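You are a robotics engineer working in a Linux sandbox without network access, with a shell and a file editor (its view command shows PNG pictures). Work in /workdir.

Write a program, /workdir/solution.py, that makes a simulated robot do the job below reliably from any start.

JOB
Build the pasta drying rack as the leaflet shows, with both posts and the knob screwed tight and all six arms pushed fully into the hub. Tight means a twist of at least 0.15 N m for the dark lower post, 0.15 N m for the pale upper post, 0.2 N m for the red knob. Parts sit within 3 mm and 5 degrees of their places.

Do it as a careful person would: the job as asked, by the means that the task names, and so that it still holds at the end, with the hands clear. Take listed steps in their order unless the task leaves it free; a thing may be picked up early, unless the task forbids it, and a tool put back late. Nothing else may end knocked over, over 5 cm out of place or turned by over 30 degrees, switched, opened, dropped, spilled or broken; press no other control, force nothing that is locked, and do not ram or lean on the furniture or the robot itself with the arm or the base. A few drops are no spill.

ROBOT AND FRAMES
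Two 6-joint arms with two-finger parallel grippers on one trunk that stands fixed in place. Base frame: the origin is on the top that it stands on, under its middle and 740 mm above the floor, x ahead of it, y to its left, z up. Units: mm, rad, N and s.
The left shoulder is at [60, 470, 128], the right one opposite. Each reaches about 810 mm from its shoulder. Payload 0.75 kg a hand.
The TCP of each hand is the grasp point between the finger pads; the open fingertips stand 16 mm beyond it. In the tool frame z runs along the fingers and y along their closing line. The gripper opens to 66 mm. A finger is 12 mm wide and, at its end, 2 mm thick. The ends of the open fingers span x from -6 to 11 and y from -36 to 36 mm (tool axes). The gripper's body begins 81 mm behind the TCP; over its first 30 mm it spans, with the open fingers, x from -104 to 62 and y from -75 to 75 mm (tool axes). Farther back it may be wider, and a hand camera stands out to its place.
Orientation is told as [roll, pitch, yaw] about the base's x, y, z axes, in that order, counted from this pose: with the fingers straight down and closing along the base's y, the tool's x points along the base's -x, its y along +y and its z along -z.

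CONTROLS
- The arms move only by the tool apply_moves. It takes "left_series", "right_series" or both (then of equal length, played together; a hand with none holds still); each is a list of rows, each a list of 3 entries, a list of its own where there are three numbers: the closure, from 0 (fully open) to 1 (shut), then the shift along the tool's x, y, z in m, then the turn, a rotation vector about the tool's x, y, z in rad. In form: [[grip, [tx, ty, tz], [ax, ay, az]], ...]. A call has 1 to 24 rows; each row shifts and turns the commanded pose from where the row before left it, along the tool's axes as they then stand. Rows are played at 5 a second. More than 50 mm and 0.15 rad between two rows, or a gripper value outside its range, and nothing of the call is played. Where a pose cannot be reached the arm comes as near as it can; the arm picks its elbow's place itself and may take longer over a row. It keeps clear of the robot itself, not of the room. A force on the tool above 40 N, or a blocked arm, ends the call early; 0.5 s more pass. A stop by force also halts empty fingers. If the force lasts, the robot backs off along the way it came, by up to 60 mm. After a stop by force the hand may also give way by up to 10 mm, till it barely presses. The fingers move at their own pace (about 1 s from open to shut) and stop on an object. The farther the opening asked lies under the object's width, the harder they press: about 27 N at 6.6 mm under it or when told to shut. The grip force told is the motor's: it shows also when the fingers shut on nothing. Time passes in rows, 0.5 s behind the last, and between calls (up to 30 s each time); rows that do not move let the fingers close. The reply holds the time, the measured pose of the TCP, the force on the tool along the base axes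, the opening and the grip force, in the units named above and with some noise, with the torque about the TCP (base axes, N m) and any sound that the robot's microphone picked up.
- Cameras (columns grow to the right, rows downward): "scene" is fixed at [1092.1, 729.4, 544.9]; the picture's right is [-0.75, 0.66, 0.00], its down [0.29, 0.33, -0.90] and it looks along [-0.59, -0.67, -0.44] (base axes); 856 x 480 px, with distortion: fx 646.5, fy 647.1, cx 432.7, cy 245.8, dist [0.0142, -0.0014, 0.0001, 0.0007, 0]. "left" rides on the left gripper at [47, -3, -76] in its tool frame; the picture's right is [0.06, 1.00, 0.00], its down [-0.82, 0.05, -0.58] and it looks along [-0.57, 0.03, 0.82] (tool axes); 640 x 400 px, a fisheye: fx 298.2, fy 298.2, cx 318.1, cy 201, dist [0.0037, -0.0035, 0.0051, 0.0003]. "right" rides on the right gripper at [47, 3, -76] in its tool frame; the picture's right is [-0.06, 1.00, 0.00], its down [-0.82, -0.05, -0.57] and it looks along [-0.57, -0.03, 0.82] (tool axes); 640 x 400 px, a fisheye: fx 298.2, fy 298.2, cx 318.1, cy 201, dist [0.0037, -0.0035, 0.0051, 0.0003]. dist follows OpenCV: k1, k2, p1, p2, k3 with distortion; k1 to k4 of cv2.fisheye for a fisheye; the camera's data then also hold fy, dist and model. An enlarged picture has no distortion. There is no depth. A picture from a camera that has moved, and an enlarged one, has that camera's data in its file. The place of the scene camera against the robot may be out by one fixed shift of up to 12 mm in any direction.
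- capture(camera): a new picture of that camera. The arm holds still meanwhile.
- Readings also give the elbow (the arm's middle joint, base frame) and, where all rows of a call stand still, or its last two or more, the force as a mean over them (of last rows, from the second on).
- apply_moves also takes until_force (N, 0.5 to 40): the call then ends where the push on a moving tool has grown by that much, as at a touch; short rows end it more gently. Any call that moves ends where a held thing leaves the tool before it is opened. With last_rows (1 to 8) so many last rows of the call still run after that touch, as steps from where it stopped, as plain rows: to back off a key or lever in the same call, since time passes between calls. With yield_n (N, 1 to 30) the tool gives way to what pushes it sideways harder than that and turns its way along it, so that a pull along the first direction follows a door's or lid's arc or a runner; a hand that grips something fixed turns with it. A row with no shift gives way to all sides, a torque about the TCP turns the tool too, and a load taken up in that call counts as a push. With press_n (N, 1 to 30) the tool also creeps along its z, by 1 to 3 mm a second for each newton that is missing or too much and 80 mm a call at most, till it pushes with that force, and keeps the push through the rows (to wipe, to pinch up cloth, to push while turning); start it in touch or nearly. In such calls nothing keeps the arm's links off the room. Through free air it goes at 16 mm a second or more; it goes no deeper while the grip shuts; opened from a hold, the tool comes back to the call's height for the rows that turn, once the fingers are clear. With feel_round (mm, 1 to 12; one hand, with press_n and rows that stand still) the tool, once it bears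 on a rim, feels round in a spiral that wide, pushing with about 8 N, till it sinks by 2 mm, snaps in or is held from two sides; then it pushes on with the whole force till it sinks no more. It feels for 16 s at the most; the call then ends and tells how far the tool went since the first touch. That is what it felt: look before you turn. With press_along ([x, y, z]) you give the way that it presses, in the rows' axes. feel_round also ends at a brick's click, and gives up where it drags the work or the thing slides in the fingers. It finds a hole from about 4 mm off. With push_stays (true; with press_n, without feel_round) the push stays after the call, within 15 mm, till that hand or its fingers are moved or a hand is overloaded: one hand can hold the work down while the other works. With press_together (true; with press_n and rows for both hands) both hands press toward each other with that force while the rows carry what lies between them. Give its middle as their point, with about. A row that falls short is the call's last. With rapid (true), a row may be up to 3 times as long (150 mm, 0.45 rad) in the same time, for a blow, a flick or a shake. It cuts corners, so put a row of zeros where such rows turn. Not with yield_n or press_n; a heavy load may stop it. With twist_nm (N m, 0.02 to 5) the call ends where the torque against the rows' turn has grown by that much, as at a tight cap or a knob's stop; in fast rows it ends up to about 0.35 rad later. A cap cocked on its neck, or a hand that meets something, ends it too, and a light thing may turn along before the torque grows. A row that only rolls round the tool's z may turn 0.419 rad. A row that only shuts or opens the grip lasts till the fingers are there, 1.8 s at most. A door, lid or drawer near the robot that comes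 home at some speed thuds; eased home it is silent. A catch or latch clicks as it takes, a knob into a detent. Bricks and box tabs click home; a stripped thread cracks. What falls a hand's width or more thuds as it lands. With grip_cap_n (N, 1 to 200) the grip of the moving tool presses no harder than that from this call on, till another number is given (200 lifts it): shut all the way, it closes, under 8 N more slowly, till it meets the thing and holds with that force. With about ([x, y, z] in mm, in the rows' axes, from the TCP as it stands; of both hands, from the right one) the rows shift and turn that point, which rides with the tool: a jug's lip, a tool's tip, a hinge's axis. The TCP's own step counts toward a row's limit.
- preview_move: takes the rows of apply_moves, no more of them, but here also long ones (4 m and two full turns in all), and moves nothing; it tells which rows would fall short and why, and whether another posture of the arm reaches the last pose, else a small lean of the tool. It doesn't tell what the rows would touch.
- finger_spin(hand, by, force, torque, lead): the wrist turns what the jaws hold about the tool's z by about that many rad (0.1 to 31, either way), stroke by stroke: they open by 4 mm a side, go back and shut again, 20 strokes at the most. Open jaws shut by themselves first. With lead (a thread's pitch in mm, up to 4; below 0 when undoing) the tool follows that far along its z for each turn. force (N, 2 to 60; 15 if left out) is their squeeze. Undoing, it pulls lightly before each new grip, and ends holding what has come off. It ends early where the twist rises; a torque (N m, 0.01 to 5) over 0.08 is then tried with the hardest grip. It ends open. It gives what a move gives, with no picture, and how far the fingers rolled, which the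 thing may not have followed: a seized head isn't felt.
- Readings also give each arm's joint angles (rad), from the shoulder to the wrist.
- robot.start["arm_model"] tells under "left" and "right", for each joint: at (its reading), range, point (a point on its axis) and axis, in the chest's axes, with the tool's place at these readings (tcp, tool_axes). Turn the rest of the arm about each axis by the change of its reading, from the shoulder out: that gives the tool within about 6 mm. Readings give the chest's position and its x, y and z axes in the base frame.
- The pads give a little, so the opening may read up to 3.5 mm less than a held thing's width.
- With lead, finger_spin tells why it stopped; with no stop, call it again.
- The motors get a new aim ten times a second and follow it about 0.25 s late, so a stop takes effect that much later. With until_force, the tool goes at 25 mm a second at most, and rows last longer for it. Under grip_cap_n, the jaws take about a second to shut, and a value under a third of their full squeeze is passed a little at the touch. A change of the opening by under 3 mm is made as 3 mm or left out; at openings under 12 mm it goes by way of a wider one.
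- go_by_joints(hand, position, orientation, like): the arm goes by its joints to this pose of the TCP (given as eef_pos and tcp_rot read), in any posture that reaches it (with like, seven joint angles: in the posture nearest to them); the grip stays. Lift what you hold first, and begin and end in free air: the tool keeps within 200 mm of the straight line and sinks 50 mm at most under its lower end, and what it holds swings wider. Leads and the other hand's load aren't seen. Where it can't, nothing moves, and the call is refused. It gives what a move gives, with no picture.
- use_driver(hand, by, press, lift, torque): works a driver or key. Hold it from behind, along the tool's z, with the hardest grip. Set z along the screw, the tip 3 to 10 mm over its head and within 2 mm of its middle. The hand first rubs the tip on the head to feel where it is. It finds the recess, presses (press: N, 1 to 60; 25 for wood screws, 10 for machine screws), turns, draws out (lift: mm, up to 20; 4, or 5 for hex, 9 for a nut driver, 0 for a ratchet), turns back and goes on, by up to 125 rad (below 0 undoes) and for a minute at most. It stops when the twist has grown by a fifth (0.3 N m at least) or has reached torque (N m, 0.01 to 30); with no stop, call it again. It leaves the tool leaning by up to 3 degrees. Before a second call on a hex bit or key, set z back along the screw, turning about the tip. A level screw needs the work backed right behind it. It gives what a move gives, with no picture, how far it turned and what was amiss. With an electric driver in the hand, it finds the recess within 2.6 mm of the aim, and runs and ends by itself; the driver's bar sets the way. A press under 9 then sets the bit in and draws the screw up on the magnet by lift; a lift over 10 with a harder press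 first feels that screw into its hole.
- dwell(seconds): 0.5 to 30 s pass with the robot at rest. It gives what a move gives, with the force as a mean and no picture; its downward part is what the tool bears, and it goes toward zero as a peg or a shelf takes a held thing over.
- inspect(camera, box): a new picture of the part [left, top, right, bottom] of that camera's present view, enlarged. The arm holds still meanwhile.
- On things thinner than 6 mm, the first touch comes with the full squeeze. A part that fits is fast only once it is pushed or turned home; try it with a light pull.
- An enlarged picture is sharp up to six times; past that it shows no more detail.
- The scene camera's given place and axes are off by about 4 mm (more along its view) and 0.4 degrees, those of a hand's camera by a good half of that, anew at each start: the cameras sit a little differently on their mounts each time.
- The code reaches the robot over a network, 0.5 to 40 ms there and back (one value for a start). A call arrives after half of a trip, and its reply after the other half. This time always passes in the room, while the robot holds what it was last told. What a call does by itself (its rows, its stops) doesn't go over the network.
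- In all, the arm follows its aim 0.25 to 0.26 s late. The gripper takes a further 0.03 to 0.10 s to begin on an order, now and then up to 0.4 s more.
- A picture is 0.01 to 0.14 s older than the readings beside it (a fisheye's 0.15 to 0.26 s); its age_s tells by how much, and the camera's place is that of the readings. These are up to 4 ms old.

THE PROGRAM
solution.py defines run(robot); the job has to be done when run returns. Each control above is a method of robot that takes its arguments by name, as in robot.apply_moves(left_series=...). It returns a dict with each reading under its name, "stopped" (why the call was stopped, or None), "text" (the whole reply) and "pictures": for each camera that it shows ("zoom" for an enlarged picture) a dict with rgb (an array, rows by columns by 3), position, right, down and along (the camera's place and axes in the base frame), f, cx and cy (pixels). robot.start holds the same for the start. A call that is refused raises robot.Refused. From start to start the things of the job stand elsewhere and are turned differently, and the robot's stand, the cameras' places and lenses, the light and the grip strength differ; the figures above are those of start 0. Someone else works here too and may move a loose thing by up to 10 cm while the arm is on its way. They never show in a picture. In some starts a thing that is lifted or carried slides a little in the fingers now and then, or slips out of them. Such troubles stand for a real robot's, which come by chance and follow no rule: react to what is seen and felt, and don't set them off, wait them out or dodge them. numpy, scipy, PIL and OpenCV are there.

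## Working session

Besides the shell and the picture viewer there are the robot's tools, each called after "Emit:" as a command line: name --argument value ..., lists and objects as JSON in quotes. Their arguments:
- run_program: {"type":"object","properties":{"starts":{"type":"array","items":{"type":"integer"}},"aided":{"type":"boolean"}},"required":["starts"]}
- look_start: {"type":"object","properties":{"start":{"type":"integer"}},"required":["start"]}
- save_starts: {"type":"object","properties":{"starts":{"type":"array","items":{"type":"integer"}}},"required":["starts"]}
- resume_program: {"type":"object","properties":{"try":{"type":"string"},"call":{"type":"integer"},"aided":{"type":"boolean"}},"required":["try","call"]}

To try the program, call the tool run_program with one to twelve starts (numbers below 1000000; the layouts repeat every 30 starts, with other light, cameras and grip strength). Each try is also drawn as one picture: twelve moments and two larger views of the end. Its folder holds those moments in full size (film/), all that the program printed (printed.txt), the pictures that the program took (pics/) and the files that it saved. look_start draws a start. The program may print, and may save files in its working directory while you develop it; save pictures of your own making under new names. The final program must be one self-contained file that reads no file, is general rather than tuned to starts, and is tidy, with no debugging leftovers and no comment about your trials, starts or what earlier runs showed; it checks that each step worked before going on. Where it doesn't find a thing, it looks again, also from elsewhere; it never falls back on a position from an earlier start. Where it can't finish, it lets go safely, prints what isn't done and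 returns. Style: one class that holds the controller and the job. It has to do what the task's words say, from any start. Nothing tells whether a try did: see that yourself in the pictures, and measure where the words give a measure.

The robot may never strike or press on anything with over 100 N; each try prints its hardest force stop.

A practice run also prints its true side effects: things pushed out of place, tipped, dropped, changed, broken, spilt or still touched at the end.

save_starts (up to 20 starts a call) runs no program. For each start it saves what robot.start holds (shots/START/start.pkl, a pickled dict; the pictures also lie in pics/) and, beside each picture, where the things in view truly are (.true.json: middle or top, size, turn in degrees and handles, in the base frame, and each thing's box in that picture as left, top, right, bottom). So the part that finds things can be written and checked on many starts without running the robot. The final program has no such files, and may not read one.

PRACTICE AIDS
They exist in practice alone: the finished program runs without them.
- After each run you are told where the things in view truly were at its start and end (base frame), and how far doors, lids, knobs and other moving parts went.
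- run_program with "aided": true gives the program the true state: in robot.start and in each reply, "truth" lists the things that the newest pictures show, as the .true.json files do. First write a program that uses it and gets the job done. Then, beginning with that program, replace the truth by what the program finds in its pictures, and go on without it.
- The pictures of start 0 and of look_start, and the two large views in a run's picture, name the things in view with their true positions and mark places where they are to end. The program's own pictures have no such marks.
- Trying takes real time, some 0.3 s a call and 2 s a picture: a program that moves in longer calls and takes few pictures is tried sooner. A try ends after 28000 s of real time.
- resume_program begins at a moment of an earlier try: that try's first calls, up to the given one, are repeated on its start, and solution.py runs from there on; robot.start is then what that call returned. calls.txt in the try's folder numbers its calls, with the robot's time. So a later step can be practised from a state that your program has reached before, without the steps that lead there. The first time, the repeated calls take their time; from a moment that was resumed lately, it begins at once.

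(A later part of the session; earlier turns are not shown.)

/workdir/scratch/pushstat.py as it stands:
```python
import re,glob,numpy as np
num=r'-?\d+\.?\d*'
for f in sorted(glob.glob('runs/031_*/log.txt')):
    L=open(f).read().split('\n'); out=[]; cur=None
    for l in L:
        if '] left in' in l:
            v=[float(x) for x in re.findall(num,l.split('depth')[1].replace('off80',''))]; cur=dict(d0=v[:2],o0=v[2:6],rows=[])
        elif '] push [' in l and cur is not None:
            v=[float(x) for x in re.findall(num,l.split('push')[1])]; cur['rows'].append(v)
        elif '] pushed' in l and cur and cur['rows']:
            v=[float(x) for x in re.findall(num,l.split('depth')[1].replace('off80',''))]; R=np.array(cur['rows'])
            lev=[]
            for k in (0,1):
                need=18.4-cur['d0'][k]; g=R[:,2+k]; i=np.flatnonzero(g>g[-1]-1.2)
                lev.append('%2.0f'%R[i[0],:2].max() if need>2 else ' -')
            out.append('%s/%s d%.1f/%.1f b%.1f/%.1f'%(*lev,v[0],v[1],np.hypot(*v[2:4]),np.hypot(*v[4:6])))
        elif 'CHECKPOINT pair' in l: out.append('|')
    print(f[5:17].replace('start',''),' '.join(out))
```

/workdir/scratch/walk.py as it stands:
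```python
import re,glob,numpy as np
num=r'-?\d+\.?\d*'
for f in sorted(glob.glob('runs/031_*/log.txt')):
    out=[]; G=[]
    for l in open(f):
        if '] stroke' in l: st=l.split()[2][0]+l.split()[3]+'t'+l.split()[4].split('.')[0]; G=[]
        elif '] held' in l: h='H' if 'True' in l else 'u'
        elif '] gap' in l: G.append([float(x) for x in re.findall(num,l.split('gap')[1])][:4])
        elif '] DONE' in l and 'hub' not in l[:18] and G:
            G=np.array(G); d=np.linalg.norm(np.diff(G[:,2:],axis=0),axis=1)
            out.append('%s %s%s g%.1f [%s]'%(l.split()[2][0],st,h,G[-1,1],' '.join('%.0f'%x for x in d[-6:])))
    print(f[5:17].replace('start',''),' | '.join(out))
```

```bash
cd /workdir; sed -i "s#sorted(glob.glob('runs/030_\*/log.txt'))+sorted(glob.glob('runs/029_\*/log.txt'))+sorted(glob.glob('runs/028_\*/log.txt'))#sorted(glob.glob('runs/031_*/log.txt'))#; s#sorted(glob.glob('runs/030_\*/log.txt'))+sorted(glob.glob('runs/029_\*/log.txt'))#sorted(glob.glob('runs/031_*/log.txt'))#" scratch/walk.py scratch/pushstat.py; python3 scratch/walk.py; python3 scratch/pushstat.py; for d in runs/031_*; do echo "${d#runs/031_start} $(grep -h 'let go' $d/log.txt | sed 's/.*depth//; s/|F|.*//; s/off80//' | tr -s ' ' | tr '\n' ';')"; done
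```

```text
031_100 d r18t32H g0.3 [0 0 0 0 0 0] | p l17t32H g0.7 [0 0 0 0 0 1] | k l17t48H g0.1 [0 0 0 0 0 0]
031_101 d l17t40H g0.8 [1 2 0 0 2 2] | p r19t56H g0.5 [1 0 1 1 4 7] | k r17t56H g0.2 [0 0 0 0 0 3]
031_104 d r17t24u g0.5 [3 0 0 0 5 10] | p r19t48H g0.3 [0 0 0 2 2 2] | k r16t48H g0.2 [0 0 0 0 4 0]
031_120 d r18t24u g0.5 [2 5 3 4 4 14] | p r17t24H g0.6 [0 1 0 0 0 0] | k r19t48H g0.2 [0 0 0 0 1 0]
031_123 d l17t40H g0.7 [0 0 0 0 3 8] | p r19t48H g0.1 [0 0 0 3 6 7] | k r19t56H g0.1 [1 0 0 0 6 6]
031_124 d r15t40H g0.7 [0 1 1 2 1 8] | p l18t48H g0.3 [0 1 0 1 1 1] | k l15t48H g0.2 [1 0 0 0 0 0]
031_129 d r18t40H g0.7 [3 2 1 0 0 0] | p l20t40H g0.2 [0 0 0 0 0 1] | k l18t48H g0.3 [0 0 0 0 2 7]
031_132 d r19t40H g0.6 [0 2 0 0 0 0] | p r18t40H g-0.2 [0 0 0 1 0 0] | k r15t40H g0.2 [0 1 1 1 1 0]
031_133 d r18t32H g0.6 [2 1 1 0 1 0] | p l17t32H g0.2 [0 0 0 0 0 0] | k l16t40H g0.5 [0 0 0 0 0 0]
031_38/ d r21t16u g0.3 [0 1 1 0 0 2] | p r19t40H g0.9 [1 2] | k r19t56H g0.4 [1 0 0 0 1 1]
031_67/ d r10t40H g0.7 [0 0 0 1 4 3] | p r14t40H g0.1 [0 0 0 0 5 6] | k r16t48H g0.0 [0 0 0 0 0 0]
031_95/ d l7t40H g0.8 [0 0 0 2 1 1] | p l12t40H g-0.1 [0 1 0 0 0 0] | k l13t48H g0.2 [1 0 0 1 0 0]
031_100 16/16 d18.6/18.7 b0.5/2.6 |  -/ - d18.5/19.4 b2.8/1.0 14/25 d18.4/18.8 b1.2/1.8 | 25/16 d18.4/19.0 b1.0/0.8 |
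031_101 24/14 d18.9/19.0 b0.1/0.4 | 16/24 d19.0/18.8 b0.8/0.5 | 18/18 d18.8/18.8 b0.4/1.3 |
031_104 24/21 d18.6/18.6 b0.2/0.7 | 21/16 d18.7/18.5 b0.6/0.3 | 28/11 d19.0/18.7 b2.2/1.1 |
031_120 16/16 d18.7/18.7 b0.4/0.6 | 16/11 d19.0/18.7 b1.3/0.5 | 14/ 8 d18.6/18.8 b1.6/0.1 |
031_123 18/18 d18.7/18.5 b0.1/0.5 | 21/16 d18.7/18.5 b0.5/1.2 | 16/16 d18.7/18.4 b0.4/0.1 |
031_124 18/21 d18.2/19.2 b2.6/0.6 |  -/ - d18.3/18.4 b3.1/3.5  -/ - d18.3/18.6 b3.2/3.5  -/ - d18.2/18.5 b3.2/3.4  -/ - d18.3/18.6 b3.0/3.4  -/ - d18.5/18.6 b2.1/3.6  -/ - d18.5/18.5 b2.1/3.2  -/ - d18.7/18.5 b1.7/2.8 24/18 d18.8/19.3 b2.4/0.5 | 26/14 d18.6/19.1 b2.2/0.3 |
031_129 14/11 d18.3/19.2 b1.5/2.3 | 14/21 d15.9/19.3 b1.0/0.8  -/ - d18.2/19.5 b2.8/0.3 | 21/24 d18.5/19.2 b0.3/0.7 |
031_132 18/21 d18.7/18.4 b1.7/0.7 | 14/14 d18.7/18.3 b1.3/1.3 | 16/14 d18.7/18.1 b1.2/2.7 |
031_133 18/14 d18.8/18.3 b1.4/0.6 | 18/18 d18.9/18.2 b0.2/0.6 | 18/24 d18.7/18.9 b0.4/0.4 |
031_38/ 16/16 d19.0/18.4 b0.9/0.5 | 14/18 d19.2/18.9 b1.2/1.4 | 21/18 d19.0/18.4 b0.2/2.0 |
031_67/ 11/16 d18.3/18.4 b1.8/1.5 | 18/18 d18.5/18.3 b3.3/0.4 | 14/14 d18.7/18.4 b2.2/1.4 |
031_95/ 26/11 d18.0/18.6 b0.9/1.4 | 26/16 d18.1/18.2 b1.3/0.9 | 28/16 d18.1/18.2 b2.2/0.5 |
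100  [17.9 18.3] [1.1 0.1] [2.2 2.3] ; [18.4 18.2] [-0.1 0.6] [ 0.1 -0.3] ; [18. 18.1] [1.1 0.6] [0.5 0.9] ; [18.8 19.1] [-0.1 0.4] [0.6 0.3] ;
101  [18.3 18. ] [0.2 0.9] [-0.6 -0.1] ; [18.2 18. ] [0.5 0.2] [-0.3 0.5] ; [18.7 18.4] [-0. 0.5] [-0.4 0.3] ;
104  [18.6 18.3] [0.4 0.3] [-0.6 -0.6] ; [19.1 18.4] [-0.1 0.1] [-0.6 -0.2] ; [18.7 18.5] [0.4 0.3] [-0.5 0.4] ;
120  [18.4 18.2] [ 0.4 -0.2] [1. 1.6] ; [18.5 18.6] [-0. 0.2] [0.3 0.2] ; [18.5 18.3] [0.4 0.2] [0.3 0.4] ; [18.9 19.1] [-0.2 0.5] [ 0.2 -0. ] ;
123  [18.5 18. ] [ 0. -0.] [-0.4 1. ] ; [18.6 17.8] [0.3 0.1] [0.4 2. ] ; [18.4 18.3] [-0.6 0.6] [-0.2 0.4] ; [18.3 18.5] [ 0. -0.4] [-0.3 -0.2] ;
124  [18.5 18. ] [-0.8 0.5] [ 1.9 -2.9] ; [18.7 18.2] [-0.2 -0.6] [ 0.1 -3.2] ; [18.8 18.1] [-0.4 0.7] [ 0.2 -2.9] ; [18.8 18.3] [0.3 0.5] [ 0.2 -3.3] ; [18.8 17.7] [-0.1 -0.1] [ 0.3 -3.2] ; [18.7 18.3] [ 0.5 -0.6] [ 0.4 -3.5] ; [18.7 18.5] [ 0.4 -0.4] [ 0.1 -2.6] ; [18.8 18.8] [ 0.4 -0.4] [0.1 0.5] ; [18.7 18.7] [-0.2 0.1] [-0.9 0.9] ; [18.8 19. ] [-0. 0.6] [-0.4 0.2] ;
129  [18.5 18.8] [0.3 0.9] [0.2 0.5] ; [18.5 18.8] [0.4 0.8] [ 0.1 -0. ] ; [18.8 19. ] [0.4 0.4] [0.2 0.6] ;
132  [18.2 18.1] [0.2 0.1] [-0.8 -0.1] ; [18.2 18.2] [0.6 0.4] [-0.3 -0. ] ; [18.2 18.6] [-0.5 -0.3] [0.4 0.1] ;
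133  [17.7 17.8] [0.6 0.8] [0.6 0. ] ; [17.9 17.7] [-0.1 0.9] [-0.1 0.6] ; [18.7 18.8] [-0. 0.5] [0.6 0.1] ;
38  [18.2 17.9] [ 0.3 -0.1] [-0. -0.1] ; [18.1 18. ] [0.3 0.3] [-0.3 1.4] ; [18.8 18.6] [0.2 0.5] [0.1 0.6] ;
67  [18. 18.2] [1.6 1.1] [1.2 1.4] ; [18.3 18.5] [-0. 0.3] [ 0.5 -0.3] ; [17.8 17.8] [1.7 1.1] [1. 2.1] ; [18.2 18.4] [-0.2 0.2] [ 0.7 -0. ] ; [18.6 18.6] [0. 0.1] [-0.2 -0.1] ;
95  [18.2 18.5] [-0.3 0.6] [-0.4 -0.2] ; [18.4 18.4] [0. 0.7] [-0.7 -0.7] ; [18.5 18.2] [ 0.1 -0.1] [-0.4 -0.2] ;
```

```bash
cd /workdir; grep -E "\] (straighten|let go|pushed|left in|PAIR|TROUBLE)" runs/031_start124/log.txt | sed 's/hub \[[^]]*\]//' | tr -s ' ' | cut -c1-120 | sed -n '1,24p;58,76p'; grep "PAIR DONE" runs/031_start124/log.txt | head -1 | cut -c1-200
```

```text
[521] PAIR 2 102.76 yaws [12.0, 35.0, -1.0, 42.0, -122.0] rel [23.0, -36.0, 43.0, -164.0] knob-pale -121.00
[612] left in yaw 102.4 depth [8.6 7.4] off80 [-0.9 -0.4] [ 0.6 -1.2] |F| [8, 13]
[649] pushed yaw 103.1 depth [18.2 19.2] off80 [-1.2 -2.3] [ 0.6 -0.2] |F| [5, 9]
[666] straighten yaw 43.3 depth [17.8 18.5] off80 [-2. -1.9] [-3. 1.3] |F| [19, 5]
[670] straighten yaw 43.3 depth [18.2 18.2] off80 [-0.9 -2.5] [-2.5 0.2] |F| [17, 1]
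[674] straighten yaw 43.2 depth [18.3 18.7] off80 [ 0.3 -1.5] [-1.7 -0. ] |F| [2, 9]
[678] straighten yaw 43.2 depth [18.2 18.4] off80 [ 0.5 -1.3] [-1.2 -0.3] |F| [12, 10]
[682] straighten yaw 43.2 depth [17.6 18.2] off80 [0.9 0.6] [-0.7 -0.5] |F| [19, 5]
[686] straighten yaw 43.3 depth [18.4 18.4] off80 [-0.6 0.2] [-0.4 0.7] |F| [3, 9]
[694] let go yaw 43.3 depth [18.5 18. ] off80 [-0.8 0.5] [ 1.9 -2.9] |F| [12, 8]
[704] left in yaw 43.4 depth [18.2 18.1] off80 [-0.8 0.5] [ 1.7 -2.8] |F| [4, 10]
[729] pushed yaw 44.2 depth [18.3 18.4] off80 [1. 2.9] [-1.4 -3.2] |F| [1, 5]
[746] straighten yaw 43.6 depth [18.5 18.6] off80 [0.9 2.9] [-0.2 -0.5] |F| [4, 5]
[750] straighten yaw 43.6 depth [18.7 18.6] off80 [-0. -0.6] [-0.2 -0.2] |F| [9, 3]
[757] let go yaw 43.6 depth [18.7 18.2] off80 [-0.2 -0.6] [ 0.1 -3.2] |F| [6, 5]
[766] left in yaw 43.7 depth [18.5 18.2] off80 [-0.2 -0.6] [-0.1 -3.1] |F| [3, 4]
[785] pushed yaw 44.3 depth [18.3 18.6] off80 [1.5 2.8] [-0.6 -3.4] |F| [5, 3]
[803] straighten yaw 44.2 depth [18.5 18.6] off80 [1.1 2.8] [-0.5 -1.3] |F| [3, 4]
[807] straighten yaw 44.1 depth [18.3 18.6] off80 [1.1 0.8] [0.1 1.1] |F| [16, 5]
[811] straighten yaw 44.2 depth [18.5 18.9] off80 [-0.2 0.6] [0. 0.3] |F| [16, 11]
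[818] let go yaw 44.2 depth [18.8 18.1] off80 [-0.4 0.7] [ 0.2 -2.9] |F| [8, 3]
[826] left in yaw 44.3 depth [18.5 18.2] off80 [-0.4 0.7] [ 0.2 -2.9] |F| [7, 1]
[852] pushed yaw 44.8 depth [18.2 18.5] off80 [2. 2.5] [-1.1 -3.2] |F| [8, 8]
[867] straighten yaw 44.7 depth [18.6 18.5] off80 [1.4 3. ] [-0.9 -3.2] |F| [2, 5]
[1332] straighten yaw 44.8 depth [18.4 18.6] off80 [-1.4 -1.8] [-2.9 -0.1] |F| [7, 18]
[1336] straighten yaw 45.3 depth [18.3 18.6] off80 [-0.1 -0.9] [-2.8 -0.8] |F| [9, 9]
[1340] straighten yaw 45.7 depth [18.6 18.6] off80 [0.3 1.5] [-2.6 -0.3] |F| [14, 3]
[1344] straighten yaw 45.7 depth [18.7 18.6] off80 [0.1 0.3] [-1.9 -0.3] |F| [10, 6]
[1348] straighten yaw 45.9 depth [18.7 18.6] off80 [-0.1 0.1] [-1.4 -0.1] |F| [8, 3]
[1356] let go yaw 46.2 depth [18.7 18.7] off80 [-0.2 0.1] [-0.9 0.9] |F| [4, 4]
[1362] PAIR DONE 1 hub ([465.0, 19.0, 232.0], -74.0, 0) | az-14 r81.3 lat0.7 z226 yaw0 t8 | az166 r82.5 lat-0.1 z227 yaw
[1363] PAIR 4 106.16 yaws [-104.0, -81.0, -117.0, -74.0, 122.0] rel [23.0, -36.0, 43.0, -164.0] knob-pale -121.00
[1496] left in yaw 105.9 depth [6.6 7.1] off80 [ 0. -1.6] [ 0.9 -0.2] |F| [5, 3]
[1542] pushed yaw 105.8 depth [18.6 19.1] off80 [-0.4 -2.2] [-0.2 -0.2] |F| [5, 5]
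[1559] straighten yaw 105.9 depth [18.5 19. ] off80 [ 0. -1.4] [-0.5 0.5] |F| [2, 5]
[1563] straighten yaw 105.8 depth [18.4 19. ] off80 [-0.1 -1.2] [-0.4 0.6] |F| [8, 4]
[1567] straighten yaw 105.9 depth [18.5 19.1] off80 [-0.1 0.4] [-0.4 0.7] |F| [3, 4]
[1571] straighten yaw 105.9 depth [18.6 19. ] off80 [-0.3 1.1] [-0.4 -0.1] |F| [2, 7]
[1575] straighten yaw 105.9 depth [18.5 19.2] off80 [0.3 1.1] [-0.4 -0. ] |F| [9, 3]
[1579] straighten yaw 105.8 depth [18.6 19.2] off80 [0.2 0.5] [-0.1 0.1] |F| [4, 3]
[1586] let go yaw 105.9 depth [18.8 19. ] off80 [-0. 0.6] [-0.4 0.2] |F| [5, 17]
[1590] PAIR DONE 2 hub ([465.0, 18.0, 232.0], -74.0, 0) | az-14 r81.5 lat-0.3 z226 yaw0 t8 | az166 r81.5 lat-0.3 z227 ya
[1163] PAIR DONE 0 hub ([459.0, 22.0, 232.0], -12.0, 0) | az48 r81.5 lat0.7 z227 yaw1 t8 | az-132 r81.5 lat0.7 z228 yaw1 t12 low []
```

```bash
cd /workdir; grep -v "  look" runs/031_start95/log.txt | awk -F'[][]' '$2>=40 && $2<=560 || !/^\[/' | grep -v "  end\|gap \|~~\|\^\^" | cut -c1-170 | head -70; echo; grep -v "  look" runs/031_start38/log.txt | awk -F'[][]' '$2>=262 && $2<=365' | cut -c1-150 | tail -32
```

```text
[49]   STOP stopped in row 10 (right hand): the held thing left the tool; the commanded pose is now the measured one
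[67]   STOP stopped in row 8 (right hand): the held thing left the tool; the commanded pose is now the measured one
[104] grasp dark ('right', np.float64(1.5), np.int64(29), np.float64(53.0), 35, array([37.41, -0.  , 49.15]), array([-0.57, -0.  , -0.82]))
[119] witness 1 [-115.46  203.17  135.03]
[134] hover [-0.58 -0.05 40.23] [ 0.18 -0.15]
[138] down [-0.2   0.11 29.61] [0.01 0.06] [0.9 2.4 8.4]
[143] sits True 5.67 [-0.09  0.12] [-0.08  0.1 ]
[146] stroke left 7 40.00
[156] held True [-0.2 -2.3 11.2] [465.24  27.54  37.37]
[272] CHECKPOINT dark 272
[272] DONE dark 0.80 [([442.0, 80.0, 81.0], -147.0, 0, [24.0, 137.0])] None
[277] grasp pale ('left', np.float64(5.1), np.int64(24), np.float64(36.0), 75, array([-39.5 ,   0.  ,  22.39]), array([-0.22, -0.38, -0.9 ]))
[287] sought pale True [657.89 256.92  21.24]
[287] grasp pale ('left', np.float64(6.6), np.int64(24), np.float64(36.0), 90, array([-41.,   0.,   2.]), array([ 0.01, -0.38, -0.92]))
[314] witness 1 [  18.7  -202.74   76.63]
[328] TROUBLE add_to_rack the left arm cannot reach its goal tion.py", line 2029, in mount
    self.set_on_stud(holder or self.fetch(body, [self.foot.at @ goals for goals in seat_poses(body.kind)]))
  File "solution.py", line 2006, in set_on_stud
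    self.slide(arm, tool_at(height), 5.0, 0.7, hold.at[:3, 3])
  File "solution.py", line 1280, in slide
    if self.glide([(arm, self.line(arm, tool))], stride):
  File "solution.py", line 1260, in line
    return [*way[np.isfinite(costs)][:-1], self.solved(arm, tool)]
  File "solution.py", line 1252, in solved
    raise RuntimeError(f"the {arm.name} arm cannot reach its goal")
RuntimeError: the left arm cannot reach its goal

[346] TROUBLE add_to_rack the upper post cannot be brought to its place as it is held Traceback (most recent call last):
  File "solution.py", line 2605, in persist
    return step(*arguments)
  File "solution.py", line 2142, in add_to_rack
    self.mount(body)
  File "solution.py", line 2029, in mount
    self.set_on_stud(holder or self.fetch(body, [self.foot.at @ goals for goals in seat_poses(body.kind)]))
  File "solution.py", line 1990, in set_on_stud
    raise RuntimeError(f"the {name} cannot be brought to its place as it is held")
RuntimeError: the upper post cannot be brought to its place as it is held

[353] grasp pale ('left', np.float64(2.2), np.int64(24), np.float64(48.0), 65, array([-36.88,  -0.  ,  25.6 ]), array([-0.4 ,  0.  , -0.92]))
[367] witness 1 [  18.01 -200.57   76.22]
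[388] hover [  0.23  -0.24 141.26] [-0.2   0.11]
[392] down [ -0.17   0.09 130.1 ] [0.06 0.07] [1.1 0.4 2.5]
[397] sits True 5.29 [-0.12  0.07] [-0.07  0.09]
[400] stroke left 12 40.00
[412] held True [-0.9 -2.1 10.9] [429.39  24.59  38.59]
[489] CHECKPOINT pale 489
[489] DONE pale 0.73 [([442.0, 80.0, 193.0], 166.0, 0, [124.0, 261.0])] None
[494] grasp hub ('right', np.float64(3.4), np.int64(30), np.float64(54.0), 45, array([-20.69,  -0.  ,  34.69]), array([ 0.71,  0.  , -0.71]))
[516] TROUBLE add_to_rack the hub cannot be brought to its place as it is held Traceback (most recent call last):
  File "solution.py", line 2605, in persist
    return step(*arguments)
  File "solution.py", line 2142, in add_to_rack
    self.mount(body)
  File "solution.py", line 2029, in mount
    self.set_on_stud(holder or self.fetch(body, [self.foot.at @ goals for goals in seat_poses(body.kind)]))
  File "solution.py", line 1990, in set_on_stud
    raise RuntimeError(f"the {name} cannot be brought to its place as it is held")
RuntimeError: the hub cannot be brought to its place as it is held

[523] grasp hub ('right', np.float64(1.8), np.int64(30), np.float64(54.0), 55, array([-24.44,   0.  ,  30.21]), array([-0.57, -0.  , -0.82]))
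[540] witness 1 [-139.39  150.02   73.59]

[268]   end [-1.87  0.87  1.8 ] T [ 0.19 -0.17  0.11] F [-2.6 -7.2 -0.9] 28.50
[273]   end [-0.33  0.62 -3.13] T [ 0.24 -0.35  0.19] F [ -7.4 -22.3  -8. ] 27.00
[277] gap 1.41 4.19 [400.71  -3.78  -0.32] [-0.14 -0.07] [-0.05 -0.02]
[281]   end [-0.33  0.39 -2.07] T [ 0.1   0.12 -0.08] F [ 1.  -1.5 -0.3] 26.90
[284]   end [-0.6   0.56  0.07] T [-0.19  0.24 -0.1 ] F [ 9.  18.1 11.1] 28.30
[287]   end [ 0.68 -0.27  1.56] T [-0.28  0.31 -0.18] F [ 6.2 10.9  8.5] 28.50
[291] gap 1.41 2.98 [402.49  -4.61  -0.31] [-0.13 -0.07] [-0.03 -0.05]
[293]   end [ 0.04  0.38 -0.27] T [-0.05  0.16 -0.01] F [1.8 1.  3.5] 28.30
[296]   end [ 0.01 -0.08 -0.24] T [-0.21  0.25 -0.02] F [0.8 0.  1.9] 28.50
[299]   end [-0.04 -0.11  0.5 ] T [ 0.18 -0.27  0.19] F [ -8.2 -23.1  -5.3] 28.50
[303] gap 1.41 1.48 [403.7   -5.17  -0.32] [-0.12 -0.08] [-0.08 -0.1 ]
[310]   end [-1.47  0.32  1.24] T [ 0.13 -0.25  0.15] F [ -6.9 -21.9  -8.3] 28.50
[314] gap 0.47 0.73 [403.6   -4.75  -0.33] [-0.12 -0.07] [-0.08 -0.19]
[317]   end [0.74 2.97 0.73] T [-0.02  0.03  0.24] F [-4.2 -9.4  0. ] 26.70
[320] gap 0.31 0.77 [402.76  -4.5   -0.32] [-0.13 -0.07] [-0.03 -0.16]
[322]   end [ 3.52  1.98 -2.94] T [ 0.37 -0.31  0.43] F [ -5.2 -14.7  -5.8] 25.90
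[325] gap 0.31 0.85 [402.29  -5.94  -0.32] [-0.13 -0.08] [-0.01 -0.17]
[330]   end [ 3.6   2.54 11.73] T [ 0.   -0.04  0.03] F [ 6.4  4.3 -1.6] 5.90
[330] TROUBLE add_to_rack the fingers have lost the part that they were turning Traceback (most recent call last):
[339] sits True 0.82 [-0.18 -0.11] [-0.02 -0.11]
[339] stroke right 19 40.00
[347] held True [-10.9  10.5  13.6] [417.46  52.04  38.19]
[352]   end [ 7.39  1.94 -0.45] T [-0.07 -0.05  0.24] F [ 1.3 -5.2  0.7] 25.40
[355] gap 0.31 0.91 [401.64  -9.21  -0.35] [-0.18 -0.09] [ 0.02 -0.18]
[359]   end [ 4.43  2.05 -0.9 ] T [ 0.27 -0.05  0.5 ] F [ 0.3 -4.  -2.2] 25.80
[362] gap 0.31 0.96 [400.76 -10.41  -0.35] [-0.18 -0.09] [ 0.03 -0.2 ]
```

```bash
cd /workdir; ls; wc -l src/*.py; cat tools/final.py
```

```text
exp
pics
runs
scratch
shots
solution.py
src
start0
tools
    87 src/a_head.py
   252 src/b_shapes.py
   100 src/c_views.py
   307 src/d_fit.py
   126 src/e_arm.py
   106 src/f_grasps.py
   102 src/g_find.py
   330 src/k_robot.py
   192 src/l_look.py
   259 src/n_handle.py
   273 src/p_rack.py
   428 src/q_spokes.py
    65 src/r_job.py
  2627 total
# python3 tools/final.py [out] -> the program without the dev lines
import sys,re; sys.path.insert(0,'/workdir/tools'); import dv
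lines=[l for l in dv.source('y').split('\n') if not re.match(r'\s*say\(',l)]
src='\n'.join(lines).rstrip()+'\n\n\ndef run(robot):\n    RackBuilder(robot).build()\n'
src=src.replace('''            except MISHAPS as trouble:
                if attempt''','''            except MISHAPS:
                if attempt''')
src=re.sub(r'\n{4,}','\n\n\n',src)
compile(src,'s','exec'); open(sys.argv[1] if len(sys.argv)>1 else '/workdir/solution.py','w').write(src)
```

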